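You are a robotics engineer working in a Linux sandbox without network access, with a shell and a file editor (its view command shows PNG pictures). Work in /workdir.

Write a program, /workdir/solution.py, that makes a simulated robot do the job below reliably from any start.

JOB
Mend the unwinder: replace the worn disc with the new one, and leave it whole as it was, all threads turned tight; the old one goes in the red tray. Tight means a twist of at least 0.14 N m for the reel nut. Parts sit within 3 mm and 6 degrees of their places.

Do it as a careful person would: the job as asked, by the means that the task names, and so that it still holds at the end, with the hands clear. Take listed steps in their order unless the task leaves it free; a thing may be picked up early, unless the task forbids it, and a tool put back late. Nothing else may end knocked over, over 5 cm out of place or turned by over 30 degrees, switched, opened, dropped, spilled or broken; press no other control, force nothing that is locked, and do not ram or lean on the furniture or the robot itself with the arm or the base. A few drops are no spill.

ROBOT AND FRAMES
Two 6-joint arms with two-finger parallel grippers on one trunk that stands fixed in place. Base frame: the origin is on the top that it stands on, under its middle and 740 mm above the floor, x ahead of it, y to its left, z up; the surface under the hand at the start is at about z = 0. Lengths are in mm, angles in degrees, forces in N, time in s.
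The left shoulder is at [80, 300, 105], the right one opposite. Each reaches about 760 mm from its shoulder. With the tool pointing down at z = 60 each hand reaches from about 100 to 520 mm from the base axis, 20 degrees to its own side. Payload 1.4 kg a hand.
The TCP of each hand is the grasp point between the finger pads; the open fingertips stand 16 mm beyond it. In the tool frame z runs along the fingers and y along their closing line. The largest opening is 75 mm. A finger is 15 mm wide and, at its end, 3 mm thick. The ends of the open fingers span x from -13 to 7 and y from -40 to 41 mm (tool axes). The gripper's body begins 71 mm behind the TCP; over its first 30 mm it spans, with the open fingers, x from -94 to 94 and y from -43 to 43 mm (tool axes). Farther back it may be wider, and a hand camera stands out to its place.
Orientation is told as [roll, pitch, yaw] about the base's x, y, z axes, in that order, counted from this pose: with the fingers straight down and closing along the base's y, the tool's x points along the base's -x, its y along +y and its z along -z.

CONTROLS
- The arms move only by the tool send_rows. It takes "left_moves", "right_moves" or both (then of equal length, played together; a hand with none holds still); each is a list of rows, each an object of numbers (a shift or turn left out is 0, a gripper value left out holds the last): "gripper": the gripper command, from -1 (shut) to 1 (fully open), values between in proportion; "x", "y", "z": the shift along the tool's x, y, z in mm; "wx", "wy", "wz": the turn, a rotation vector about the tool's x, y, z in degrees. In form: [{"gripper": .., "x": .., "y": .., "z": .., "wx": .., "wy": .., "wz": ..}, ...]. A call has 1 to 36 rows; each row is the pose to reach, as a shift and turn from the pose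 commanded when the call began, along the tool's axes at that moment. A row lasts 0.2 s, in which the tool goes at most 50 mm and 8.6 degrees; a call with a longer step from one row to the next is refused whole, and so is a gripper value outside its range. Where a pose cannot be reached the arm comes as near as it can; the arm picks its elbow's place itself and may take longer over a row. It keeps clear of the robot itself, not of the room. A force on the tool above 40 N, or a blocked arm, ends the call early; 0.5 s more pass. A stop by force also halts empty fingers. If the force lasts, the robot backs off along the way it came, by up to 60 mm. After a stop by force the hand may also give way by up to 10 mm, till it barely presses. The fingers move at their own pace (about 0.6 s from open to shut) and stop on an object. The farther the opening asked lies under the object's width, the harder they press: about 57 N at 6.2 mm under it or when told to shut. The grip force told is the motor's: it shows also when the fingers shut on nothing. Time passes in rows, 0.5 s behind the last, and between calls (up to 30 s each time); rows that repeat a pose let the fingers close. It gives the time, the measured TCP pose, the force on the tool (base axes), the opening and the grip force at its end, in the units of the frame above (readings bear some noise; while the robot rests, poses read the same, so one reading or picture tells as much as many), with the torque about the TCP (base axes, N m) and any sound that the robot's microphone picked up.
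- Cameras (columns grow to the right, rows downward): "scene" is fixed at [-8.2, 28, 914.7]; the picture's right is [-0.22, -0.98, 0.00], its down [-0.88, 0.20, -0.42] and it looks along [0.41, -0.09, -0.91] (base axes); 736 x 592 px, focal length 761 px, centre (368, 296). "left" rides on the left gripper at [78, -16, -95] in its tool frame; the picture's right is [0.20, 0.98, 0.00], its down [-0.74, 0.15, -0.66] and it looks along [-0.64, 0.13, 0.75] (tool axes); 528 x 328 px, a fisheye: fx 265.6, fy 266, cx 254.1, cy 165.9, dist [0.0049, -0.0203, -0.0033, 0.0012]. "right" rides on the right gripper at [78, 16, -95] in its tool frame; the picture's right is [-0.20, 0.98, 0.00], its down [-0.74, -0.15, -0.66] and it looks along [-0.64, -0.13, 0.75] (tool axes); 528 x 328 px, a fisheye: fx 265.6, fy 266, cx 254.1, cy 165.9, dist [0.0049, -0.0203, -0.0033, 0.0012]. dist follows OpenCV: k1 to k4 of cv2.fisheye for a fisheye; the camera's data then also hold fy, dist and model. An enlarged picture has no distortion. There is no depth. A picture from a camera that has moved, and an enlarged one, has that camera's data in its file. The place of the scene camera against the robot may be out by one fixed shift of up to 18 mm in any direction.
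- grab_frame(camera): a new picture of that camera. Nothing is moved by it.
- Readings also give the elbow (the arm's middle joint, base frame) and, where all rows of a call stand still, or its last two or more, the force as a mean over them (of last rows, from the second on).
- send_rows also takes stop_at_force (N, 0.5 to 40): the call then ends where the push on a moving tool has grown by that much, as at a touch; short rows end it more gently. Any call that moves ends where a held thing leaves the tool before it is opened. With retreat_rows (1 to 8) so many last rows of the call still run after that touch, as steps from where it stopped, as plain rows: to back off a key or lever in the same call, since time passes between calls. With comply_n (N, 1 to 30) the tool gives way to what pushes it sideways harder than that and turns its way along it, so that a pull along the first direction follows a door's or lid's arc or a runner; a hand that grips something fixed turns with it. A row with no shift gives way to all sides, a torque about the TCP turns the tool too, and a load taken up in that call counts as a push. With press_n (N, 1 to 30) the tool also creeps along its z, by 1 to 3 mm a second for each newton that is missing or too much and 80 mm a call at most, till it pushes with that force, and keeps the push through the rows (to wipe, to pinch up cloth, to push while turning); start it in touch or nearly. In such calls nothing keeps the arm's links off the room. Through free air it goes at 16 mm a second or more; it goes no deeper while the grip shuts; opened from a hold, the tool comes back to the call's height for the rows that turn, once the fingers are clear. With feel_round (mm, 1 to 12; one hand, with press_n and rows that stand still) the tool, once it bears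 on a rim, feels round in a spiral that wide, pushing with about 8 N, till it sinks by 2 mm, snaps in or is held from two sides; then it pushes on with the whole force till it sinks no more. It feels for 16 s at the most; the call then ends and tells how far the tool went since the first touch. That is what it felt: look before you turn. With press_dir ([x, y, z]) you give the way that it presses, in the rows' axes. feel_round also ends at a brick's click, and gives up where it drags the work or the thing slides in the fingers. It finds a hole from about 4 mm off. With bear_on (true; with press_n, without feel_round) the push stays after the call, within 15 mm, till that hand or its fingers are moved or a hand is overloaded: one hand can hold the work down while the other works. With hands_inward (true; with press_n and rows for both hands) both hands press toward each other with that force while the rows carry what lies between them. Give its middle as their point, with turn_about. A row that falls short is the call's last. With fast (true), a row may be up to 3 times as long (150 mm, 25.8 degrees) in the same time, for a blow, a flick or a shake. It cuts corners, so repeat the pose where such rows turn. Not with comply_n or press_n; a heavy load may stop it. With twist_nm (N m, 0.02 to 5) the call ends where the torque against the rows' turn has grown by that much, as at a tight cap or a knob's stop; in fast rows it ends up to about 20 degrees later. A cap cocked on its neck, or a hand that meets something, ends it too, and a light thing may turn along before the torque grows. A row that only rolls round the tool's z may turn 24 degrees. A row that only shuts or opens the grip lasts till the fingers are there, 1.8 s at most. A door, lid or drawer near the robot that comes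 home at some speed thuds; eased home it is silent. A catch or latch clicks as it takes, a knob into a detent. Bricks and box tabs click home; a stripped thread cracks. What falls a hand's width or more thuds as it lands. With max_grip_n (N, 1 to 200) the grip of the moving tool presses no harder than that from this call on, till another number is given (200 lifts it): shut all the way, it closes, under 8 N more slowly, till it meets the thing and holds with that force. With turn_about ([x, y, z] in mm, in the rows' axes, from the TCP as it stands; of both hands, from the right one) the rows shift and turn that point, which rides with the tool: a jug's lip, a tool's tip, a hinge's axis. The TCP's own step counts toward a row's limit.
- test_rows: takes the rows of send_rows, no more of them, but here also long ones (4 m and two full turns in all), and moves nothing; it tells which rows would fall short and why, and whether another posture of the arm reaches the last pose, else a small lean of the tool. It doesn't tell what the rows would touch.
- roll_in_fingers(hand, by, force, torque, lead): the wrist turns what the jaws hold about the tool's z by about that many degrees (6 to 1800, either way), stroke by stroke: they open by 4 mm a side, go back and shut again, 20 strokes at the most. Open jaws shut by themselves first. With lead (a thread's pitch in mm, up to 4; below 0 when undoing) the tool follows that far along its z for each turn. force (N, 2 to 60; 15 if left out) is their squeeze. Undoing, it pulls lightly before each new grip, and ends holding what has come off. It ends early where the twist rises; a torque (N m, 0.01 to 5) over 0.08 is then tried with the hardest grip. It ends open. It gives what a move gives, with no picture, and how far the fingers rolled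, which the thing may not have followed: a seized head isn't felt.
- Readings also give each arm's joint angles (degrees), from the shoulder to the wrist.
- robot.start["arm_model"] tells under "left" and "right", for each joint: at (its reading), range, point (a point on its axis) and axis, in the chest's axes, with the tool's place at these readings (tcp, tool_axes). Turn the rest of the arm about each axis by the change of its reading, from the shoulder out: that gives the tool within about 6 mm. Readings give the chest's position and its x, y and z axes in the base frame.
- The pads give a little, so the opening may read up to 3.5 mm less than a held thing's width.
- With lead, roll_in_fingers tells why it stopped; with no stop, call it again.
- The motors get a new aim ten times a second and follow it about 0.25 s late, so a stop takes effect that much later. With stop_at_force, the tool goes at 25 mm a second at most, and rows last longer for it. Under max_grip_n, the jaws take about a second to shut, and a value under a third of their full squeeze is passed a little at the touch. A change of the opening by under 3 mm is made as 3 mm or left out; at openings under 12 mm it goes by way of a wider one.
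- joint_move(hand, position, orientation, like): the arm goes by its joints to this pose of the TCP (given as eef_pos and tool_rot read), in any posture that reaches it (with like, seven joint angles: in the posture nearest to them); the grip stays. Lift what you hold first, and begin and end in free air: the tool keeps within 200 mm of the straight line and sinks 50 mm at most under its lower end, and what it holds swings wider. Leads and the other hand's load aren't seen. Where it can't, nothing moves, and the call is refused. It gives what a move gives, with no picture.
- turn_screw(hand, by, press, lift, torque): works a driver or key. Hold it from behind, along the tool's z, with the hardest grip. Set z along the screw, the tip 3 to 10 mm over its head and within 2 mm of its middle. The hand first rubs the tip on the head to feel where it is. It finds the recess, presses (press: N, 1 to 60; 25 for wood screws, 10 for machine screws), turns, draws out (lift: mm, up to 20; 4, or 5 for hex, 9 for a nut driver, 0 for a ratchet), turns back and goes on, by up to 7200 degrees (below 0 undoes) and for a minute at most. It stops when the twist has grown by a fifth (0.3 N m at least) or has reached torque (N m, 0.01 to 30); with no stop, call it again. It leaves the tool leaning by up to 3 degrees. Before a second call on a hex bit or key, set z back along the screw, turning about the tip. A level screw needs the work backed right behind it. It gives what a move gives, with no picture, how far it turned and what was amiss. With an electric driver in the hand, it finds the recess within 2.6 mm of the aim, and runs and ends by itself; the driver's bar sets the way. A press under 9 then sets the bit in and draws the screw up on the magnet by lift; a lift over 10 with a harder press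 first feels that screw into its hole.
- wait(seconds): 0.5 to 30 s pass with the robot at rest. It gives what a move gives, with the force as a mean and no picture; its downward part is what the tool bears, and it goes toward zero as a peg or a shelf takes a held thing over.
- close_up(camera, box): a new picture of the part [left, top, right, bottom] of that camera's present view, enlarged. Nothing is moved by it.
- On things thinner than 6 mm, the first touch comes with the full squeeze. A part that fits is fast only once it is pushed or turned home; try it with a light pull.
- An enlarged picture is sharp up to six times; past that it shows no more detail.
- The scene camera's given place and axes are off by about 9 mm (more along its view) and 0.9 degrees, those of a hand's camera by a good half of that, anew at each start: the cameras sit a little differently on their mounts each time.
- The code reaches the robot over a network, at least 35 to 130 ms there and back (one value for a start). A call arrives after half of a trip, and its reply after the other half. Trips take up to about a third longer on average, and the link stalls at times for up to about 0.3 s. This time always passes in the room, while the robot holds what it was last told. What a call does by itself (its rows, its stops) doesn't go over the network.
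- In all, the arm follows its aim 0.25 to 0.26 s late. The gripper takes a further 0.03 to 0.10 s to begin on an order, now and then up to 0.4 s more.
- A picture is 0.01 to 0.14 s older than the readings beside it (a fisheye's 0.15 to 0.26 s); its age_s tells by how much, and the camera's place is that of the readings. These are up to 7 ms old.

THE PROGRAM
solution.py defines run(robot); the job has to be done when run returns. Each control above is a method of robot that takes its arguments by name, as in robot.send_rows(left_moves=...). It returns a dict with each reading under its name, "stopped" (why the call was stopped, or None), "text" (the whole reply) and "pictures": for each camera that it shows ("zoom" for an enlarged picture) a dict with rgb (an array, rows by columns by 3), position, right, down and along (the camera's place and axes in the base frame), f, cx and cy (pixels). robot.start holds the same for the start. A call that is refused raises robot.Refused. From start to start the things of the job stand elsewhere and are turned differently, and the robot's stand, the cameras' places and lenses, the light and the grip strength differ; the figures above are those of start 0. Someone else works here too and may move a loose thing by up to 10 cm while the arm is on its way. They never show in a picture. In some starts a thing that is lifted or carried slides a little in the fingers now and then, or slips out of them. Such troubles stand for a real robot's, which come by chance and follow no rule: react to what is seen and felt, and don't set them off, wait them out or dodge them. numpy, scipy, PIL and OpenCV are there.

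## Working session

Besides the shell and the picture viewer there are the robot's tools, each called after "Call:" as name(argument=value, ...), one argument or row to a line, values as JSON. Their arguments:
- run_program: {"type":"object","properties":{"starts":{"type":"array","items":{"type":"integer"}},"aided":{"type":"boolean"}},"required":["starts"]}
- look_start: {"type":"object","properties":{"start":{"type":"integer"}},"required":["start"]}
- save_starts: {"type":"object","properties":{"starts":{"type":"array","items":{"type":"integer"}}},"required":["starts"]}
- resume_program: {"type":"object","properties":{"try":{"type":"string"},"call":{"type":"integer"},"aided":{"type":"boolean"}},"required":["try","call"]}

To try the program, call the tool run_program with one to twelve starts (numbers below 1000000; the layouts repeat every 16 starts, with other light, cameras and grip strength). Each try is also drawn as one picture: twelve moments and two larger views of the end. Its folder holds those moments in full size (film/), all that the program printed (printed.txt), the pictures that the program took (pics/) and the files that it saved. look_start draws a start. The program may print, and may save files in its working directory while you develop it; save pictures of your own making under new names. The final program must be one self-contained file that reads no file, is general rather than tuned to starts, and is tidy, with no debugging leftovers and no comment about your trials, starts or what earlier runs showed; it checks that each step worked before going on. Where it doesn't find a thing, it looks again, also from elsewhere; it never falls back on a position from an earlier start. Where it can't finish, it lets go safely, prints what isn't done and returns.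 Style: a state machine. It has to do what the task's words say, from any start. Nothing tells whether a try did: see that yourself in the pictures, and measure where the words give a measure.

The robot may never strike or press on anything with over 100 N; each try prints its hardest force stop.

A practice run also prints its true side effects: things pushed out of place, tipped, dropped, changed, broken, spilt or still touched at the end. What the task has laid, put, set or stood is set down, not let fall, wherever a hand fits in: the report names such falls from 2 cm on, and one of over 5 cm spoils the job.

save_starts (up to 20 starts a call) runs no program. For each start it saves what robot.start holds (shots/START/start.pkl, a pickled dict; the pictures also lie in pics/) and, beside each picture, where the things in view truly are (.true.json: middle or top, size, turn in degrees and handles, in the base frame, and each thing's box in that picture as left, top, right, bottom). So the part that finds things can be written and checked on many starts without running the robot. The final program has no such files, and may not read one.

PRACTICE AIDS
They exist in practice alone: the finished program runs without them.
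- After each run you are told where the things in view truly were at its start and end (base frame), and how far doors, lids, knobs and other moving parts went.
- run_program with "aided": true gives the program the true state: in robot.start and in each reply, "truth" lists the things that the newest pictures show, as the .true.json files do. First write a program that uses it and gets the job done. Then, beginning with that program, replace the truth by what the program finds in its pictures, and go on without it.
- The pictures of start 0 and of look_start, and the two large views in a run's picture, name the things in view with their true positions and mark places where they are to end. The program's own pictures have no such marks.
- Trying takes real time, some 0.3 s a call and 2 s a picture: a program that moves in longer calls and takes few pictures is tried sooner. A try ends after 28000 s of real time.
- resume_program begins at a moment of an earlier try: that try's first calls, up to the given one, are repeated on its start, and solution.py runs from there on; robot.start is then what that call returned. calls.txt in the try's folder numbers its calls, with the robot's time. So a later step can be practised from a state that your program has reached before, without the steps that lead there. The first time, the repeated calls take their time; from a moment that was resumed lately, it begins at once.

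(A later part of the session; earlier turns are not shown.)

```bash
cd /workdir && wc -l src/* && cat src/70_job*
```

```text
  114 src/10_basics.py
  382 src/20_vision.py
  120 src/30_parts.py
  428 src/40_arm.py
  264 src/50_bench.py
  179 src/55_room.py
  289 src/60_hands.py
  215 src/70_job.py
 1991 total


# ---------------------------------------------------------------- the job

class Job:
    """The state machine. A state is a step with the part that it deals with. Each step goes
    by what the bench knows, so it can be entered again after a trouble."""

    TRIES = 10
    REGRASPS = 6

    def __init__(self, robot):
        self.troubles = (Trouble, robot.Refused)
        self.bench = Bench(robot)
        self.room = Room(self.bench)
        self.hands = Hands(self.bench, self.room)
        self.main = self.helper = None  # the main arm is the one better placed for the unwinder
        self.states = [(self.calibrate_cameras, None), (self.calibrate_arms, None),
                       (self.survey, None), (self.unscrew, NUT),
                       *[(self.park, part) for part in (NUT, BUSH, REEL, HUB)],
                       (self.discard, WORN_DISC),
                       *[(self.fit, part) for part in MENDED_STACK],
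                       (self.tighten, NUT), (self.inspect, None)]

    def run(self):
        failures = 0
        while self.states and failures < self.TRIES:
            step, part = self.states[0]
            try:
                if failures:
                    self.recover()
                step(part)
                self.states.pop(0)
                failures = 0
            except self.troubles as trouble:
                print(f"Trouble: {trouble}.")
                failures += self.TRIES // 2 if isinstance(trouble, Impasse) else 1
        if self.states:
            self.give_up()
        else:
            print("The unwinder is mended, its nut is tight and the worn disc is in the tray.")

    # -- after a trouble

    def recover(self):
        """Bring the working hand back to carrying height, with its part if it still has it."""
        arm = self.bench.active
        if arm is None:
            return
        arm.rest()
        if arm.held:
            with suppress(Trouble):
                self.bench.check_grip(arm)
        arm.sag = np.clip(arm.sag, -0.4, 0.4)
        if not arm.held:
            arm.let_go(np.clip(arm.opening + (16 if arm.squeeze > 5 else 0), 30, WIDEST))
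        arm.ease(arm.way_down(arm.pose)[1], stride=6, tail=1)
        arm.rise()
        arm.resync(arm.command)

    def give_up(self):
        """Set down what is held, clear the hands and tell what is left to do."""
        arm = self.bench.active
        with suppress(*self.troubles):
            self.recover()
        with suppress(*self.troubles):
            if arm and arm.held:
                self.put_aside(arm)
            self.bench.use(None)
        steps = [step.__name__.replace("_", " ") + (f" the {part.name}" if part else "")
                 for step, part in self.states]
        print(f"Not done: {'; '.join(steps)}.")

    # -- shared moves

    def fetch(self, part, arms):
        """Get the part into a hand from wherever it is. Gives that arm."""
        bench = self.bench
        if bench.active.held:
            return bench.active
        if part in bench.missing:
            bench.find_missing(part)
        if part in bench.stack:
            self.hands.take_off(arms[0], part)
            return arms[0]
        return self.hands.pick_up(part, arms)

    def put_aside(self, arm):
        """Set the held part down near by, where it can be taken anew."""
        near = (arm.pose.p + arm.station.p) / 2
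        self.hands.set_down(arm, self.room.free_spots(arm, arm.held, near))

    # -- the states

    def calibrate_cameras(self, _):
        for arm in self.bench.arms:
            self.bench.use(arm).learn_mount()
            arm.resync(arm.q)
            arm.rise()
            arm.calibrate_camera()
        self.bench.use(None)

    def calibrate_arms(self, _):
        bench = self.bench
        guess = bench.find_unwinder(bench.arms)
        self.main, self.helper = bench.arms_for(guess.p)
        for arm in (self.helper, self.main):
            if arm.station is None:
                bench.calibrate(arm, guess)

    def survey(self, _):
        bench = self.bench
        for arm in (self.main, self.helper):
            self.room.survey(arm)
        bench.find_tray(bench.arms[::-1])
        bench.find_new_disc()

    def unscrew(self, _):
        turner = NutTurner(self.bench, self.main)
        for _ in range(40):
            turner.stroke(1)
            free = turner.height > THREAD_START - 2 and turner.is_free()
            turner.release()
            if free:
                self.main.rise()
                return
        raise Impasse("the nut does not come off")

    def park(self, part):
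        """Until the part lies somewhere clear of the unwinder."""
        bench, arm = self.bench, self.main
        for _ in range(self.REGRASPS):
            if part in bench.missing:
                bench.find_missing(part)
            if part in bench.loose and apart(bench.loose[part].p, arm.station.p) > 75 + part.radius:
                return
            if not bench.active.held:
                self.room.survey(arm)
            later = [other for other in bench.stack if other not in (part, WORN_DISC)]
            spots = self.room.free_spots(arm, part, arm.station.p, later)
            if self.fetch(part, [arm, self.helper]) is arm:
                self.hands.set_down(arm, spots)
            else:
                self.put_aside(self.helper)
        raise Trouble(f"the {part.name} does not stay where it is put")

    def discard(self, part):
        """Until the part has been set down in the red tray."""
        bench = self.bench
        arms = bench.arms_for(bench.tray.p)
        for _ in range(self.REGRASPS):
            arm = self.fetch(part, arms)
            if arm is not arms[0]:
                self.put_aside(arm)
                continue
            bench.visit_tray(arm)
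            self.hands.set_down(arm, [bench.tray.at(UP * TRAY_FLOOR)])
            if part in bench.missing:
                bench.find_missing(part)
            if bench.in_tray(part):
                return
        raise Trouble(f"the {part.name} does not stay in the tray")

    def fit(self, part):
        """Until the part has been seated on the spindle."""
        bench, hands = self.bench, self.hands
        rest = THREAD_START if part is NUT else part.seat
        for _ in range(self.REGRASPS):
            if part in bench.missing:
                bench.find_missing(part)
            if part in bench.stack:
                hands.take_on_spindle(self.main, part)
                return hands.seat(self.main, rest)
            arms = [self.main, self.helper]
            if part in bench.loose and apart(bench.loose[part].p, self.main.foot) > 465:
                arms.reverse()
            arm = self.fetch(part, arms)
            if hands.thread(arm, rest):
                return hands.seat(arm, rest)
            self.put_aside(arm)
        raise Trouble(f"the {part.name} cannot be taken the right way up")

    def tighten(self, _):
        turner = NutTurner(self.bench, self.main)
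        turner.feel_friction()
        for _ in range(45):
            tight = False
            if turner.height > NUT.seat + 1.3:
                turner.stroke(-1)
            else:
                tight = turner.careful_stroke()
            turner.release()
            if tight:
                self.main.rise()
                return
        raise Impasse("the nut does not come tight")

    def inspect(self, _):
        """See that the nut is down on its seat and the worn disc in the tray; clear the hands."""
        bench = self.bench
        bench.visit_unwinder(self.main)
        bench.sight_on_spindle(self.main, NUT)
        if abs(bench.stack[NUT] - NUT.seat) > 2.5:
            raise Impasse("the nut is not down on its seat")
        if WORN_DISC in bench.loose:
            bench.lose(WORN_DISC, bench.loose[WORN_DISC])
            bench.find_missing(WORN_DISC)
            bench.visit_tray(bench.active)
        if not bench.in_tray(WORN_DISC):
            self.discard(WORN_DISC)
        bench.use(None)


def run(robot):
    Job(robot).run()
```

```bash
cd /workdir && cat src/50_bench.py src/55_room.py
```

```text
# ---------------------------------------------------------------- what is where

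SURE = 0.55  # the quality from which a sight is believed
LOOSELY = 0.42  # the same for the unwinder in its known place: its parts have play
REST = -10.0  # an idle arm waits turned a little outward


class Bench:
    """The robot's cameras and arms, and what they have found out about the things."""

    def __init__(self, robot):
        self.scene = SceneCamera(robot)
        self.arms = [Arm(robot, side, robot.start["arm_model"][side], robot.start)
                     for side in ("left", "right")]
        self.active = None  # the arm that is out over the table
        self.stack = {part: part.seat for part in WORN_STACK}  # heights on the spindle
        self.loose = {}  # the poses of the parts that lie elsewhere
        self.missing = {}  # where the parts that have to be looked for were last
        self.failed_grasps = []
        self.tray = self.board = None

    def use(self, arm):
        """Send the other arm out of the way."""
        if self.active not in (None, arm):
            self.active.travel(self.active.lookout(REST))
        self.active = arm
        return arm

    def arms_for(self, point):
        """Both arms, the one that has that point better at hand first."""
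        return sorted(self.arms, key=lambda arm: abs(apart(point, arm.foot) - 295))

    def lose(self, part, place):
        self.loose.pop(part, None)
        self.missing[part] = part.middle(place) * FLAT

    # -- seeing

    def sight(self, arm, shape, guess, play, tilt, others=(), any_turn=False, sure=SURE):
        """Where the hand camera finds a shape near the guess, or None."""
        view = arm.look(guess.at(UP * shape.middle), shape.extent + play)
        sight = locate(view, shape, guess, play, tilt, [*others, *arm.load], any_turn)
        return sight.pose if sight.quality >= sure else None

    def overlook(self, arm, point):
        """Go to where the camera looks down on that point, clear of the walls and the leaflet."""
        stance = point * FLAT - unit(point * FLAT - arm.foot) * 45
        stance[0] = np.clip(stance[0], 135, max(FRONT, arm.station.p[0]))
        reach, outward = np.clip(apart(stance, arm.foot), 175, 420), np.sign(arm.foot[1])
        widest = np.degrees(np.arcsin(np.clip((arm.side_room - 70) / (reach + 95), 0, 1)))
        way = heading(outward * min(outward * bearing(stance - arm.foot), widest))
        reach = min(reach, (max(FRONT, stance[0]) - arm.foot[0]) / way[0])
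        self.use(arm).travel(arm.aloft(arm.foot + way * reach, 0))

    def viewpoints(self, arms):
        yield self.scene
        for arm in arms:
            for inward in (20, 55, REST):
                self.use(arm).travel(arm.lookout(inward))
                yield arm
                yield self.scene

    def search(self, name, shape, heights, arms, genuine=lambda view, pose: True):
        """Look for an upright shape all over the table, from one place after the other."""
        postures = [pose for z in heights for pose in shape.turns(upright(UP * z))]
        for eye in self.viewpoints(arms):
            for guess in scan(eye.frame(), shape, postures):
                view = eye.look(guess.at(UP * shape.middle), shape.extent + 15)
                sight = locate(view, shape, guess, 10, 2)
                if sight.quality >= SURE and genuine(view, sight.pose):
                    place = view.on_level(view.project(sight.pose.p), guess.p[2])
                    return upright(place, bearing(sight.pose.R[:, 0]))
        raise Trouble(f"the {name} is not to be seen")

    def find_unwinder(self, arms):
        return self.search("unwinder", unwinder(self.stack), [0], arms)

    def find_tray(self, arms):
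        self.tray = self.search("red tray", TRAY, [0], arms,
                                lambda view, pose: RED.fills(view, pose, 60, TRAY_FLOOR))

    def find_new_disc(self):
        place = self.search(NEW_DISC.name, DISC, [0, BOARD_TOP], self.arms, NEW_DISC.shows_in)
        self.loose[NEW_DISC] = self.board = place

    def visit_tray(self, arm):
        for _ in range(3):
            self.overlook(arm, self.tray.p)
            tray = self.sight(arm, TRAY, self.tray, 40, 1.5, any_turn=True)
            if tray and abs(tray.p[2]) < 15:
                self.tray = upright(tray.p * FLAT, bearing(tray.R[:, 0]))
                return
            self.find_tray([arm])
        raise Trouble("the red tray is not where it was seen")

    def in_tray(self, part):
        return part in self.loose and np.abs(self.tray.local(self.loose[part].p)).max() < 48

    def visit_unwinder(self, arm):
        """Bring the hand over the unwinder and see where exactly it stands."""
        shape = unwinder(self.stack)
        for _ in range(3):
            before = arm.station
            self.use(arm).travel(arm.aloft(before.p, 15))
            pose = (self.sight(arm, shape, before, 8, 1, sure=LOOSELY)
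                    or self.sight(arm, shape, before, 35, 1, any_turn=True))
            arm.station = pose or self.find_unwinder([arm])
            if pose and apart(pose.p, before.p) < 8:
                return
        raise Trouble("the unwinder is not where it was seen")

    def sight_spindle(self, arm):
        """See once more where the unwinder stands. The parts have play on the spindle,
        so the spindle's own outline has the last word. Tells whether it was there."""
        shape = unwinder(self.stack)
        view = arm.look(arm.station.at(UP * shape.middle), shape.extent + 5)
        whole = locate(view, shape, arm.station, 8, 0.6, arm.load)
        if whole.quality < LOOSELY:
            return False
        if arm.held is REEL:  # it leaves too little in view to improve on what is known
            return apart(whole.pose.p, arm.station.p) < 7
        arm.station = whole.pose
        alone = refine(view, SPINDLE._replace(drums=shape.drums), whole.pose, 2, 0.01, arm.load,
                       spreads=(3, 2, 1.5))
        if alone.quality > 0.7 and NUT not in self.stack:
            tip, seen = (sight.pose.at(UP * SPINDLE_TIP) for sight in (whole, alone))
            shift = view.on_level(view.project(seen), tip[2]) - tip
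            arm.station = whole.pose.moved(unit(shift) * min(length(shift), 1.2))
        return True

    def sight_on_spindle(self, arm, part):
        below = unwinder({other: z for other, z in self.stack.items() if other is not part})
        guess = arm.station @ upright(UP * self.stack[part])
        for play in (8, 3):
            pose = self.sight(arm, part.shape, guess, play, 2, [(below, arm.station)])
            if pose and apart(pose.p, guess.p) < 4:
                self.stack[part] = arm.station.local(pose.p)[2]
                return pose
        raise Trouble(f"the {part.name} is not to be seen on the spindle")

    def check_grip(self, arm):
        """Make sure that the fingers still feel the part."""
        if abs(arm.opening - arm.held_width) > 5:
            part, arm.held = arm.held, None
            self.lose(part, arm.pose @ arm.in_hand)
            raise Trouble(f"the {part.name} has slipped out of the fingers")

    def check_hold(self, arm):
        """See how the part sits in the fingers. Tells whether that was to be seen."""
        shape = arm.held.shape
        arm.rest()
        self.check_grip(arm)
        view = arm.look(arm.held.middle(arm.pose @ arm.in_hand), shape.extent + 8)
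        sight = locate_held(view, shape, view.tool @ arm.in_hand, view.tool.at(PADS))
        if sight.quality >= SURE:
            arm.in_hand = view.tool.inverse() @ sight.pose
        return sight.quality >= SURE

    # -- parts that may lie anywhere, and any way up

    def examine(self, arm, part, point):
        """Look down on that point, and give the part's pose if it lies about there."""
        self.overlook(arm, point)
        view = arm.look(point * FLAT + UP * 20, part.shape.extent + 70)
        others = [(unwinder(self.stack), arm.station)]
        postures = part.postures(point * FLAT + UP * BOARD_TOP / 2)
        if REEL in self.stack and apart(point, arm.station.p) < 90:
            postures += part.postures(arm.station.at(UP * (REEL.seat + 31)))
        for sight in comb(view, part.shape, part.tint, postures, 65, others):
            place = sight.pose
            if (sight.quality > 0.66 and sight.weakest > 0.5 and sight.evidence > 3.5
                    and part.shows_in(view, place) and self.could_lie(part, place, arm.station)):
                flipped = part.shape is DISC and place.axis[2] < 0
                return place @ Pose(UP * part.height, turn([180, 0, 0])) if flipped else place
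        return None

    def could_lie(self, part, place, station):
        """Not in the air, on the spindle, in another part's place or where the fingers
        have found nothing time and again."""
        middle = part.middle(place)
        off = apart(middle, station.p)
        return (off > 12 and -14 < part.foot(place)[2] < (95 if off < 60 else 40)
                and all(length(middle - other.middle(lies)) > 22
                        for other, lies in self.loose.items() if other is not part)
                and sum(apart(middle, tried.at(PADS)) < 15 for tried in self.failed_grasps) < 4)

    def confirm(self, arm, part, place):
        """Look at a part until two looks in a row agree. Gives its pose, or None."""
        for _ in range(3):
            before, place = place, self.examine(arm, part, part.middle(place))
            if place is None or length(part.middle(place) - part.middle(before)) < 8:
                return place
        return None

    def look_on_spindle(self, arm, part):
        """The height at which the part sits on the spindle, or None."""
        self.use(arm).travel(arm.aloft(arm.station.p, 15).moved(UP * 8), opening=WIDEST)
        view = arm.look(arm.station.at(UP * (part.seat / 2 + 65)), part.shape.extent + 35)
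        others = [(unwinder(self.stack), arm.station)]
        sights = [locate(view, part.shape, arm.station @ upright(UP * z), 8, 5, others)
                  for z in np.arange(part.seat, SPINDLE_TIP + 3, 7.5)]
        for sight in sorted(sights, key=lambda sight: -sight.evidence):
            *off, z = arm.station.local(sight.pose.p)
            if (sight.quality > 0.7 and length(off) < 4 and z > part.seat - 3
                    and part.shows_in(view, sight.pose)):
                return z
        return None

    def find_missing(self, part):
        """Look on the spindle, then outward from where the part was last, from either side."""
        last, arm = self.missing[part], self.arms_for(self.arms[0].station.p)[0]
        height = self.look_on_spindle(arm, part) if apart(last, arm.station.p) < 70 else None
        if height is not None:
            self.stack[part] = height
            del self.missing[part]
            return
        tiles = [np.array([x, y, 0.0]) for x in range(0, 600, 110) for y in range(-660, 700, 110)]
        for side in (0, 1):
            for tile in [last] + sorted(tiles, key=lambda tile: apart(tile, last)):
                arm = sorted(self.arms, key=lambda arm: apart(tile, arm.foot))[side]
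                place = apart(tile, arm.foot) < 650 and self.examine(arm, part, tile)
                place = place and self.confirm(arm, part, place)
                if place:
                    self.loose[part] = place
                    del self.missing[part]
                    return
        raise Impasse(f"the {part.name} is nowhere to be seen")

    # -- calibration

    def calibrate(self, arm, guess):
        """Learn the arm's true joint angles by looking at the unwinder from several sides."""
        shape, records = unwinder(self.stack), []
        toward = -np.sign(arm.foot[1]) * bearing(guess.p - arm.foot)
        self.use(arm).travel(arm.lookout(toward).moved(UP * 15))
        arm.station = guess
        for stance in (None, (160, 20, 0), (138, 15, 35), (138, 20, -35), (135, 36, 0)):
            if stance:
                arm.ease(self.facing(arm, *stance), stride=15, twist=7, tail=3)
            play, tilt = {0: (55, 5), 1: (20, 2)}.get(len(records), (8, 2))
            pose = self.sight(arm, shape, arm.station, play, tilt, any_turn=not records)
            if pose:
                records.append((arm.q, arm.pose.inverse() @ pose))
                skew = arm.calibrate_joints(records, upright(guess.p, bearing(pose.R[:, 0])))
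                if len(records) == 2:
                    arm.feel_friction()
            elif stance and not records:
                break
        if len(records) < 4:
            arm.station = None
            raise Trouble(f"the {arm.side} hand's camera does not find the unwinder")
        arm.mount_error = skew @ arm.mount_error

    @staticmethod
    def facing(arm, height, lean, yaw):
        """A pose over the unwinder, drawn back as far as the arm's reach demands."""
        pose = arm.over(arm.station.p + UP * height, lean, yaw)
        for back in np.arange(0, 260, 15):
            drawn = pose.moved(unit(arm.foot - arm.station.p) * back)
            if arm.reaches(drawn, 5):
                return drawn
        raise Trouble(f"the {arm.side} arm does not reach the unwinder")


# ---------------------------------------------------------------- room to work

# Balls (place in the tool's frame, radius) that stand for one finger, and for the camera.
FINGER_BALLS = np.array([[4, 1, 13, 3], [-7, 1, 13, 3], [3, 4, -8, 5], [-21, 4, -8, 5],
                         [-3, 10, -38, 11], [-42, 10, -38, 11], [0, 20, -65, 15],
                         [-85, 20, -65, 15]], float)
CAMERA_BALLS = np.array([[78, -16, -95, 26], [78, 16, -95, 26]], float)
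YAWS = (0, 20, -20, 40, -40, 55, -55, 70, -70, 85, -85)


class Block(NamedTuple):
    """Something in the way: an upright box of these half sizes, widened by a radius."""
    place: Pose
    radius: float
    top: float
    half: tuple = (0, 0)

    def beside(self, points):
        outside = np.maximum(np.abs(self.place.local(points)[..., :2]) - self.half, 0)
        return np.linalg.norm(outside, axis=-1) - self.radius

    def gap(self, points):
        beside, over = self.beside(points), points[..., 2] - self.top
        return (np.hypot(np.maximum(beside, 0), np.maximum(over, 0))
                + np.minimum(np.maximum(beside, over), 0))


class Grasp(NamedTuple):
    pose: Pose
    width: float
    cost: float = 0.0

    @property
    def opening(self):
        return min(self.width + 18, WIDEST)

    def room(self, blocks):
        finger = FINGER_BALLS + [0, self.opening / 2, 0, 0]
        balls = np.r_[finger, finger * [1, -1, 1, 1], CAMERA_BALLS]
        points = self.pose.at(balls[:, :3])
        return min((np.min(block.gap(points) - balls[:, 3]) for block in blocks), default=99.0)


def ways_to_grasp(arm, part, place):
    """All grasps of a part. Those cost least that bring it nearest to how the spindle needs it."""
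    middle, grip = part.middle(place), part.grip
    along = bearing(place.axis) - bearing(middle - arm.foot)
    level = abs(place.axis[2]) > 0.99
    for lean in (grip.lean, 30, 40, LEANS[1], 10, 0, -10, -20, LEANS[0]):
        for yaw in YAWS if level else (wrap(along), wrap(along + 180)):
            pose = arm.over(place.at(UP * grip.height), lean, yaw)
            held = lean_against(place.axis @ pose.R)
            if abs(held - grip.lean) < grip.give - 1:
                yield Grasp(pose, grip.width, abs(held - grip.lean) + abs(yaw) / 10)
                continue
            left_over = abs(held - np.clip(held, *LEANS))
            for other in part.other_grips:
                if abs(wrap(held - other.lean)) <= other.give:
                    pose = pose.moved(place.at(UP * other.height)
                                      - pose.at(PADS + [0, other.aside, 0]))
                    lowest = pose.at(FINGER[[0, 2]])[:, 2].min()
                    pose = pose.moved(UP * max(part.foot(place)[2] + 0.5 - lowest, 0))
                    yield Grasp(pose, other.width, 35 + left_over + abs(yaw) / 10)
        if abs(place.axis[2]) < 0.3 and part is not REEL:
            for yaw in (wrap(along + 90), wrap(along - 90)):
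                pose = arm.over(place.at(UP * part.height / 2) - UP * 4, lean, yaw)
                yield Grasp(pose, part.height - 1, 130 + abs(lean - 20) / 10)


def seen_bare(view, points, near):
    """Which points of a grid on the table show its own hue; most of the near ones do."""
    pixels = view.project(points)
    seen = view.shows(pixels) & (view.camera.local(points)[..., 2] > 0)
    log = np.log(view.colours(pixels) + 1)
    hue = (log[..., [0, 2]] - log[..., [1]]) * [1.6, 1]
    alike = seen & (np.linalg.norm(hue - np.median(hue[seen & near], axis=0), axis=2) < 0.13)
    alike = cv2.medianBlur(alike.astype(np.uint8), 3)
    _, patches = cv2.connectedComponents(cv2.morphologyEx(alike, cv2.MORPH_OPEN, round_brush(2)))
    return np.isin(patches, patches[near]) & (patches > 0)


class Room:
    """Where the hands and the parts have room on the bench."""

    STEP = 5
    POINTS = np.dstack(np.meshgrid(np.arange(0, 600, STEP), np.arange(-700, 700, STEP), [0.0]))

    def __init__(self, bench):
        self.bench = bench
        self.bare = {}  # for each arm, the points at which it has seen bare table

    def blocks(self, arm, but=None):
        bench, station = self.bench, arm.station
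        blocks = [Block(station, 15, 16, (60, 50)), Block(bench.board, 75, BOARD_TOP),
                  Block(bench.tray, 15, TRAY_FLOOR, (50, 50))]
        blocks += [Block(station @ upright([64 * s, 53 * s, 0]), 12, 66) for s in (1, -1)]
        blocks += [Block(bench.tray @ upright(62 * heading(a), a), 4, 30, (0, 62))
                   for a in (0, 90, 180, 270)]
        blocks += [Block(station, radius, top) for radius, _, top in unwinder(
            {part: z for part, z in bench.stack.items() if part is not but}).drums]
        return blocks + [Block(upright(part.middle(place)), part.radius + 3,
                               part.middle(place)[2] + part.height / 2)
                         for part, place in bench.loose.items() if part is not but]

    def choose(self, arm, part, grasps, floor):
        """The best of these grasps that the arm can come down to, or None.
        What is no higher than the floor on which the part lies does not count."""
        blocks = [block for block in self.blocks(arm, part) if block.top > floor + 7]

        def cost(grasp):
            tried = sum(apart(grasp.pose.p, other.p) < 25
                        and abs(grasp.pose.R[:, 1] @ other.R[:, 1]) > 0.85
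                        for other in self.bench.failed_grasps)
            room = grasp.room(blocks)
            return grasp.cost + 60 * tried + 2 * max(8 - room, 0) + 15 * max(-1 - room, 0)

        for grasp in sorted((grasp for grasp in grasps if grasp.room(blocks) > -9), key=cost):
            nearer = grasp.pose.moved(unit((arm.foot - grasp.pose.p) * FLAT) * 8)
            if arm.reaches(grasp.pose) and arm.reaches(grasp.pose.moved(UP * 30)):
                if arm.can_go(*arm.way_down(grasp.pose), nearer):
                    return grasp
        return None

    def spindle_yaw(self, arm, part, lean, height):
        """How to turn the hand to move the part along the spindle at that lean, or None."""
        def pose(z, yaw):
            return arm.over(arm.station.at(UP * (z + part.grip.height)), lean, yaw)

        yaws = [yaw for yaw in YAWS if arm.reaches(pose(HIGH, yaw))]
        grasps = [Grasp(pose(height, yaw), part.grip.width, abs(yaw) / 10) for yaw in yaws]
        grasp = self.choose(arm, part, grasps, height)
        return None if grasp is None else arm.yaw_of(grasp.pose)

    def survey(self, arm):
        """See where the table is bare, and learn its colour."""
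        reach = apart(self.POINTS, arm.foot)
        known, colours = reach < 120, []
        for inward in (60, 25, REST):
            self.bench.use(arm).travel(arm.lookout(inward), opening=WIDEST)
            view = arm.frame()
            bare = seen_bare(view, self.POINTS, reach < 330)
            colours.append(view.colours_at(self.POINTS[bare & (reach < 400)]))
            known |= bare
        arm.lens.table = np.median(np.concatenate(colours), axis=0)
        arm.side_room = np.max((self.POINTS[known, 1] - arm.foot[1]) * np.sign(arm.foot[1]))
        self.bare[arm] = known | (reach < 215)

    def clearance(self, arm):
        """How far each point lies from anything that is neither bare table nor a known thing."""
        known = self.bare[arm].copy()
        for block in self.blocks(arm):
            known |= block.beside(self.POINTS) < 28
        known = cv2.medianBlur(known.astype(np.uint8), 7)
        return self.STEP * cv2.distanceTransform(known, cv2.DIST_L2, 5)

    def free_spots(self, arm, part, near, later=()):
        """Free spots of the table for the part, the best first, leaving room for later ones."""
        points, clear = self.POINTS[::3, ::3], self.clearance(arm)[::3, ::3]
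        reach = apart(points, arm.foot)
        handy = (reach > 232) & (reach < 455) & (points[..., 0] > 130) & (clear > part.radius + 12)
        points, clear = points[handy], clear[handy]
        detour = (apart(points, near) + np.abs(reach[handy] - 310) / 2
                  + 2 * np.maximum(points[:, 0] - FRONT, 0))
        blocks, spots = self.blocks(arm, part), []
        for thing in sorted([part, *later], key=lambda thing: -thing.radius):
            gaps = np.min([block.beside(points) for block in blocks], axis=0) - thing.radius - 20
            scored = []
            for point, gap, free, way in zip(points, gaps, clear, detour):
                if gap > -8:
                    hand = arm.over(point + UP * thing.grip.height, thing.grip.lean)
                    gap = min(gap, free - 75, Grasp(hand, WIDEST).room(blocks) - 10)
                    scored.append((min(gap, 15) - 0.04 * way, point))
            spots = best_of(scored, 30)
            if thing is part or not spots:
                break
            blocks.append(Block(upright(spots[0]), thing.radius, thing.height))
        return spots
```

```bash
cd /workdir && cat src/60_hands.py src/30_parts.py
```

```text
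# ---------------------------------------------------------------- handling the parts

class Hands:
    """Takes the parts, carries them and lets them go."""

    def __init__(self, bench, room):
        self.bench, self.room = bench, room

    def close_on(self, arm, part, place, grasp):
        """Go down to the grasp and shut the fingers."""
        self.bench.failed_grasps.append(grasp.pose)
        arm.settle(grasp.pose, within=1.3, stride=6, tail=5, opening=grasp.opening)
        if length(arm.pose.p - grasp.pose.p) > 5:
            raise Trouble(f"the fingers do not get down to the {part.name}")
        in_hand = arm.pose.inverse() @ place
        in_hand.p[1] = grasp.pose.local(place.p)[1]
        arm.grip(0)
        if abs(arm.opening - grasp.width) > 5:
            raise Trouble(f"the fingers missed the {part.name}")
        self.bench.failed_grasps.clear()
        arm.held, arm.in_hand, arm.held_width = part, in_hand, arm.opening

    def take_on_spindle(self, arm, part):
        """Take hold of the topmost part on the spindle."""
        bench, grip = self.bench, part.grip
        bench.visit_unwinder(arm)
        yaw = self.room.spindle_yaw(arm, part, grip.lean, bench.stack[part])
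        if yaw is None:
            raise Trouble(f"the {arm.side} hand cannot get at the {part.name}")

        def over(point):
            return arm.over(point, grip.lean, yaw)

        arm.travel(over(arm.station.at(UP * HIGH)), opening=WIDEST)
        arm.ease(over(arm.station.at(UP * (bench.stack[part] + grip.height + 22))),
                 stride=12, tail=3)
        place = bench.sight_on_spindle(arm, part)
        self.close_on(arm, part, place, Grasp(over(place.at(UP * grip.height)), grip.width))
        del bench.stack[part]
        bench.check_hold(arm)

    def take_off(self, arm, part):
        self.take_on_spindle(arm, part)
        top = arm.station.at(UP * (SPINDLE_TIP + 15))
        arm.ease(arm.presenting(top, arm.yaw_of(arm.goal)), stride=5, tail=1)
        self.bench.check_grip(arm)

    def best_grasp(self, arm, part):
        place = self.bench.loose[part]
        return self.room.choose(self.bench.use(arm), part, ways_to_grasp(arm, part, place),
                                part.foot(place)[2])

    def pick_up(self, part, arms):
        """Take a part from where it lies, with the first of these arms that can. Gives that arm."""
        bench = self.bench
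        for arm in arms:
            if not self.best_grasp(arm, part):
                continue
            place = bench.examine(arm, part, part.middle(bench.loose[part]))
            if place is None:
                bench.lose(part, bench.loose[part])
                raise Trouble(f"the {part.name} is not where it was")
            bench.loose[part] = place
            if apart(place.p, bench.tray.p) < 110 + part.radius:
                bench.tray = bench.sight(arm, TRAY, bench.tray, 25, 0.5) or bench.tray
            grasp = self.best_grasp(arm, part)
            if grasp:
                self.lift(arm, part, grasp)
                return arm
        bench.lose(part, bench.loose[part])
        raise Trouble(f"neither hand can get at the {part.name}")

    def lift(self, arm, part, grasp):
        """Come down over the part, look again from close by, take it and rise."""
        bench, guess = self.bench, self.bench.loose[part]
        top = -part.foot(Pose(-guess.p, -guess.R))[2]
        *way, above = arm.way_down(grasp.pose)
        most = above.p[2] - grasp.pose.p[2]
        clear = min(top + 12 - grasp.pose.at(GRIP_SPOT)[2], most)
        arm.travel(*way, above, grasp.pose.moved(UP * min(clear + 30, most)), opening=WIDEST)
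        arm.ease(grasp.pose.moved(UP * clear), stride=8, tail=3)
        place = bench.sight(arm, part.shape, guess, 10, 2, [(unwinder(bench.stack), arm.station)])
        if place is None:
            bench.failed_grasps.append(grasp.pose)
            raise Trouble(f"the {part.name} is not to be seen from close by")
        shift = part.middle(place) - part.middle(guess)
        self.close_on(arm, part, place, grasp._replace(pose=grasp.pose.moved(shift)))
        del bench.loose[part]
        bench.check_hold(arm)
        arm.ease(arm.goal.moved(UP * 16), tail=0)
        arm.rise()
        bench.check_grip(arm)

    def set_down(self, arm, spots):
        """Lower the held part onto the first of these spots that the hand gets to,
        until it rests. Then let go and look at it."""
        bench, part = self.bench, arm.held
        for spot in spots:
            grasps = [Grasp(arm.presenting(spot, yaw), arm.held_width, abs(yaw) / 10)
                      for yaw in YAWS]
            grasp = self.room.choose(arm, part, grasps, spot[2])
            if grasp:
                break
        else:
            raise Trouble(f"there is no room to set the {part.name} down")
        yaw = arm.yaw_of(grasp.pose)
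        top, above = arm.way_down(grasp.pose)
        arm.travel(top, above, min(above, grasp.pose.moved(UP * 30), key=lambda pose: pose.p[2]))
        bench.check_hold(arm)
        arm.ease(arm.presenting(spot + UP * 8, yaw), stride=6, tail=1)
        for depth in range(4, 30, 4):
            arm.ease(arm.presenting(spot - UP * depth, yaw), stride=2, tail=3)
            if arm.pose.p[2] - arm.goal.p[2] > 4:
                break
        else:
            raise Trouble(f"the {part.name} finds nothing to rest on")
        guess = arm.pose @ arm.in_hand
        bench.lose(part, guess)
        arm.let_go(grasp.opening)
        arm.ease(arm.goal.moved(UP * 30), stride=6, tail=1)
        if guess.axis[2] > 0.99:
            place = bench.sight(arm, part.shape, guess, 8, 3)
            if place:
                bench.loose[part] = place
                del bench.missing[part]
        arm.rise()

    def threading_yaw(self, arm, rest):
        """The hand's turn for the spindle, or None if the part is not held the right way."""
        lean, grip = lean_against(arm.in_hand.axis), arm.held.grip
        if abs(lean - grip.lean) > grip.give or abs(arm.in_hand.axis[1]) > 0.1:
            return None
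        return self.room.spindle_yaw(arm, arm.held, lean, rest)

    def thread(self, arm, rest):
        """Get the held part's hole over the spindle's tip; where it lands on the tip, lift it
        and try a little aside. Gives False if the part has to be taken anew for that."""
        bench = self.bench
        yaw = self.threading_yaw(arm, rest)
        if yaw is None:
            return False

        def at(height):
            return arm.presenting(arm.station.at(UP * height), yaw)

        arm.travel(arm.aloft(arm.station.p), at(HIGH))
        outward = bearing(arm.station.p - arm.foot) + yaw
        tries = [np.zeros(3)] * 2 + [distance * heading(outward + a) for distance in (2.0, 3.6)
                                     for a in (180, 0, 120, 240, 60, 300)]
        for aside in tries:
            if not bench.check_hold(arm) or self.threading_yaw(arm, rest) is None:
                arm.rise()
                return False
            if not bench.sight_spindle(arm):
                bench.visit_unwinder(arm)
                raise Trouble("the spindle was not where it had been")
            arm.settle(at(SPINDLE_TIP + 10).moved(aside), at(SPINDLE_TIP + 4).moved(aside),
                       within=0.7, tail=5)
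            arm.ease(at(SPINDLE_TIP - 11).moved(aside), stride=2, tail=2)
            if self.height_on_spindle(arm) < SPINDLE_TIP - 4.5:
                arm.station = arm.station.moved(aside)
                return True
            arm.ease(at(SPINDLE_TIP + 15), tail=3)
        raise Trouble(f"the {arm.held.name} does not go over the spindle's tip")

    @staticmethod
    def height_on_spindle(arm):
        return arm.station.local(arm.pose.at(arm.in_hand.p))[2]

    def seat(self, arm, rest):
        """Lower the threaded part until it rests at that height, let go and look at it.
        Where it catches, it is twisted to and fro and rubbed round under a light push."""
        bench, part, yaw = self.bench, arm.held, arm.yaw_of(arm.goal)

        def at(height, twist=0.0):
            return arm.presenting(arm.station.at(UP * height), yaw + twist)

        for height in [*np.arange(self.height_on_spindle(arm) - 14, rest, -14), rest - 5]:
            arm.ease(at(height), stride=3, tail=2)
            for width in (2.5, 4.5, 7.0, None):
                reached = self.height_on_spindle(arm)
                if reached < max(height + 6, rest + 2.5):
                    break
                if width is None:
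                    raise Trouble(f"the {part.name} does not go down the spindle")
                arm.ease(*[at(reached - 4.5, 12 * np.sin(6 * np.pi * share))
                           .moved(width * (0.3 + 0.7 * share) * heading(720 * share))
                           for share in np.linspace(0, 1, 31)], at(reached - 4.5), twist=8, tail=1)
                bench.check_hold(arm)
                arm.ease(at(height), stride=3, tail=2)
        bench.lose(part, arm.pose @ arm.in_hand)
        arm.let_go(min(part.grip.width + 20, WIDEST))
        arm.ease(arm.goal.moved(UP * 24), stride=6, tail=1)
        arm.rise()
        bench.find_missing(part)
        if bench.stack.get(part, np.inf) > rest + 2.5:
            raise Trouble(f"the {part.name} does not sit in its place")
        bench.sight_spindle(bench.active)


# ---------------------------------------------------------------- the nut

class NutTurner:
    """Turns the nut stroke by stroke, and sees how high it stands on the spindle."""

    TIGHT = 0.25  # N m; the 0.14 that are asked for, with a margin for the reading's errors
    OPEN = NUT.grip.width + 26

    def __init__(self, bench, arm):
        self.bench, self.arm = bench, arm
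        self.friction = 0.0  # the twist that is read when the hand turns nothing
        bench.visit_unwinder(arm)
        self.origin = arm.station.p  # the point from which the nut's height counts
        self.lean, self.sweep = self.widest_stroke()
        arm.ease(self.pose(0, 18), opening=WIDEST, stride=8, tail=3)
        self.measure()

    @property
    def height(self):
        return self.bench.stack[NUT]

    def pose(self, yaw, above=0.0):
        point = self.origin + UP * (self.height + NUT.grip.height + above)
        return self.arm.over(point, self.lean, yaw)

    def widest_stroke(self):
        top = self.arm.station.at(UP * (SPINDLE_TIP + NUT.grip.height))
        for sweep in (100, 85, 70, 55, 40):
            for lean in (10, 15, 20, 28):
                if self.arm.can_go(*[self.arm.over(top, lean, sweep * k) for k in (0, 1, 0, -1)]):
                    return lean, sweep
        raise Trouble("the hand has no room to turn the nut")

    def measure(self):
        if not self.bench.sight_spindle(self.arm):
            raise Trouble("the unwinder is not where it was seen")
        place = self.bench.sight_on_spindle(self.arm, NUT)
        self.origin = place.p - UP * self.height

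    def take_hold(self, yaw):
        self.arm.travel(self.pose(0, 2), self.pose(yaw, 2), opening=self.OPEN, twist=20)
        self.arm.settle(self.pose(yaw), within=2.5, tail=3)
        self.arm.grip(0)
        if abs(self.arm.opening - NUT.grip.width) > 3.5:
            raise Trouble("the fingers missed the nut")

    def release(self):
        """Let go, turn the hand back and see how high the nut stands."""
        self.arm.let_go(self.OPEN)
        self.arm.travel(self.pose(0, 2), twist=20)
        self.measure()

    def stroke(self, way):
        """One whole stroke: way is 1 to undo the nut and -1 to do it up."""
        self.take_hold(-way * self.sweep)
        lead = way * PITCH * self.sweep / 180
        push, guard = (0, {}) if way > 0 else (-3, {"twist_nm": self.TIGHT})
        self.arm.travel(self.pose(0, push + lead / 2), self.pose(way * self.sweep, push + lead),
                        twist=11, **guard)
        self.bench.stack[NUT] += lead

    def is_free(self):
        """Try the gripped nut with a light pull."""
        goal = self.arm.goal
        self.arm.ease(goal.moved(UP * 5), tail=2)
        pulled = self.arm.pose.p[2]
        self.arm.ease(goal.moved(-UP * 2), tail=2)
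        return pulled - self.arm.pose.p[2] > 2.5

    def twist_at(self, yaw, above):
        self.arm.travel(self.pose(yaw, above), twist=5)
        return self.arm.moment[2]

    def feel_friction(self):
        self.friction = np.mean([self.twist_at(-2.5 * i, 18) for i in range(1, 11)][2:])

    def careful_stroke(self):
        """Do the nut up in small steps, feeling the twist. Tells whether it has come tight."""
        self.take_hold(self.sweep)
        yaw, step, twists = self.sweep, 2.0, [0.0, 0.0]
        while yaw - step > -self.sweep:
            yaw -= step
            twists.append(self.twist_at(yaw, -2) - self.friction)
            if np.mean(twists[-3:]) >= self.TIGHT:
                return True
            step = 8.0 if twists[-1] < 0.45 * self.TIGHT else 2.0
        return False


# ---------------------------------------------------------------- the things

class Grip(NamedTuple):
    """Where the fingers can take a part. Lean is the angle between the hand and the part's axis."""
    height: float
    width: float
    lean: float = 0.0
    give: float = 180.0  # how far the lean may differ
    aside: float = 0.0


@dataclass(eq=False)
class Part:
    """A part that goes on the spindle. Heights count from its underside."""
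    name: str
    shape: Shape
    tint: Tint
    seat: float  # its height over the table in the whole unwinder
    grip: Grip  # the one for the spindle: with no lean the hand could not lift it off
    other_grips: list  # for when it has fallen over

    @property
    def radius(self):
        return max(radius for radius, _, _ in self.shape.drums)

    @property
    def height(self):
        return max(high for _, _, high in self.shape.drums)

    def middle(self, place):
        return place.at(UP * self.shape.middle)

    def foot(self, place):
        """The point under the part's middle, level with its lowest edge."""
        cos = place.axis[2]
        lowest = min(z * cos - radius * np.sqrt(max(1 - cos ** 2, 0))
                     for radius, *ends in self.shape.drums for z in ends)
        return self.middle(place) * FLAT + UP * (place.p[2] + lowest)

    def shows_in(self, view, place):
        """Whether the view has the part's colour at that place."""
        return any(self.tint.fills(view, place, grip.width / 2, grip.height)
                   for grip in self.other_grips)

    def postures(self, point):
        """All ways, some 25 degrees apart, in which the part may lie on that point."""
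        places = []
        for tilt in np.arange(0, 181, 22.5):
            count = max(1, round(15 * np.sin(np.radians(tilt))))
            places += [Pose(point, turn(tilt * heading(360 * i / count))) for i in range(count)]
        return [place.moved(point - self.foot(place)) for place in places]


def oblong(a, b, z, cue, half):
    corners = [(a, b, z), (-a, b, z), (-a, -b, z), (a, -b, z)]
    return [Line(corners[i - 1], corners[i], cue, half) for i in range(4)]


DISC_UNDERSIDE = [Ring(27.9, 0, ANY, UNDER), Ring(5.5, 0, ANY, UNDER)]
DISC = Shape([Ring(27.9, 9, ANY), Ring(27.9, 0, ANY, NEAR), Ring(5.5, 9, ANY),
              Flank(27.9, 0, 9, ANY), *DISC_UNDERSIDE], [(27.9, 0, 9)], 5, 33)
CORK = Tint((0.08, 0.5), (-1.0, -0.12))
DARK = Tint((-0.3, 0.3), (-0.2, 0.3), (-9.0, -0.35))
CREAM = Tint((-0.35, 0.05), (0.0, 0.35))
BLUE = Tint((-2.0, -0.1), (0.35, 2.0))
RED = Tint((0.3, 3.0), (-0.8, 0.5))
# The discs are held with more lean, so that the spindle's tip passes in front of the palm.
WORN_DISC = Part("worn disc", DISC, DARK, 30.0, Grip(1.5, 54, 40, 6), [Grip(4.5, 54)])
NEW_DISC = Part("new disc", DISC, CORK, 30.0, Grip(2.8, 54, 40, 6), [Grip(4.5, 54)])
HUB = Part("reel hub", Shape(
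    [Ring(27.9, 9, ANY), Ring(27.9, 0, ANY, NEAR), Ring(10.45, 31, ANY), Ring(5.5, 31, -LIGHTER),
     Flank(12, 11, 27, ANY), *DISC_UNDERSIDE],
    [(27.9, 0, 9), (12, 9, 27), (10.45, 27, 31)], 15, 36),
    CREAM, 39.0, Grip(14, 22.7, 20, 22), [Grip(4.5, 54)])
REEL = Part("reel", Shape(
    [Ring(52, 30.8, BLUER, FAR), Ring(49.2, 30.8, -BLUER), Ring(22.5, 30.8, BLUER),
     Ring(51.9, 0, BLUER, NEAR), Ring(12.8, 44.3, -LIGHTER), Ring(52.1, 0, ANY, UNDER),
     Ring(12.6, 0, -LIGHTER, UNDER)],
    [(51.8, 0, 2), (52, 28.8, 30.8), (44, 2, 28.8), (21, 30.8, 44.3)], 25, 60),
    BLUE, 47.7, Grip(34.5, 41, 20, 22),
    [Grip(41, 41, 0, 50), Grip(1, 41, 180, 50, 31), Grip(1, 41, 180, 50, -31)])
BUSH = Part("centring bush", Shape(
    [Ring(18.95, 19.4, ANY), Ring(5.5, 19.4, ANY), Ring(18.95, 9.4, ANY, NEAR),
     Flank(18.95, 10, 19, ANY), Ring(10.2, 0, ANY, UNDER), Ring(5.5, 0, -LIGHTER, UNDER),
     Ring(11.9, 9.4, ANY, UNDER), Ring(18.95, 9.4, ANY, UNDER)],
    [(10.2, 0, 9.4), (11.8, 3, 9.4), (18.95, 9.4, 19.4)], 14, 25),
    CREAM, 82.9, Grip(12, 36.2, 20, 22), [Grip(14.4, 36.2)])
NUT = Part("reel nut", Shape(
    [Ring(5.74, 18, -REDDER), Ring(4.13, 18, -LIGHTER), Ring(15.7, 17.35, REDDER, FAR),
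     Ring(16, 5.5, REDDER, NEAR), Flank(16, 5.5, 17, REDDER), Ring(10.7, 0, ANY, UNDER),
     Ring(10.8, 4.2, ANY, UNDER), Ring(5.74, 0, -REDDER, UNDER), Ring(4.13, 0, -LIGHTER, UNDER)],
    [(10.7, 0, 5.5), (14.6, 5.5, 18)], 12, 22),
    RED, 103.0, Grip(5, 30, 20, 22), [Grip(11.5, 30)])
WORN_STACK = [WORN_DISC, HUB, REEL, BUSH, NUT]
MENDED_STACK = [NEW_DISC, HUB, REEL, BUSH, NUT]

SPINDLE_TIP = 118.5
THREAD_START = 110.6  # where the nut rests before it is turned
PITCH = 1.25
SPINDLE = Shape(
    [Flank(4.96, 34, 99, ANY), Flank(3.88, 104, 116, ANY), Ring(2.95, SPINDLE_TIP, ANY)],
    [(4.96, 30, 101), (3.88, 101, 116.5)], 112)
BARE_UNWINDER = Shape(
    oblong(75, 65, 16, BLUER, FAR)
    + [Ring(18.7, 29.7, ANY), Ring(21.6, 16, -LIGHTER, NEAR), *SPINDLE.edges],
    [(18.7, 16, 29.7), *SPINDLE.drums], 70, 85, 180)
TRAY = Shape(oblong(65, 65, 29, REDDER, FAR) + oblong(59, 59, 2, REDDER, NEAR), [], 15, 90, 90)
TRAY_FLOOR = 4.0
BOARD_TOP = 16.0


def unwinder(stack):
    """The shape of the unwinder with parts at these heights on its spindle."""
    edges = [edge.raised(z) for part, z in stack.items() for edge in part.shape.edges]
    drums = [(radius, low + z, high + z)
             for part, z in stack.items() for radius, low, high in part.shape.drums]
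    return BARE_UNWINDER._replace(edges=BARE_UNWINDER.edges + edges,
                                  drums=BARE_UNWINDER.drums + drums)
```

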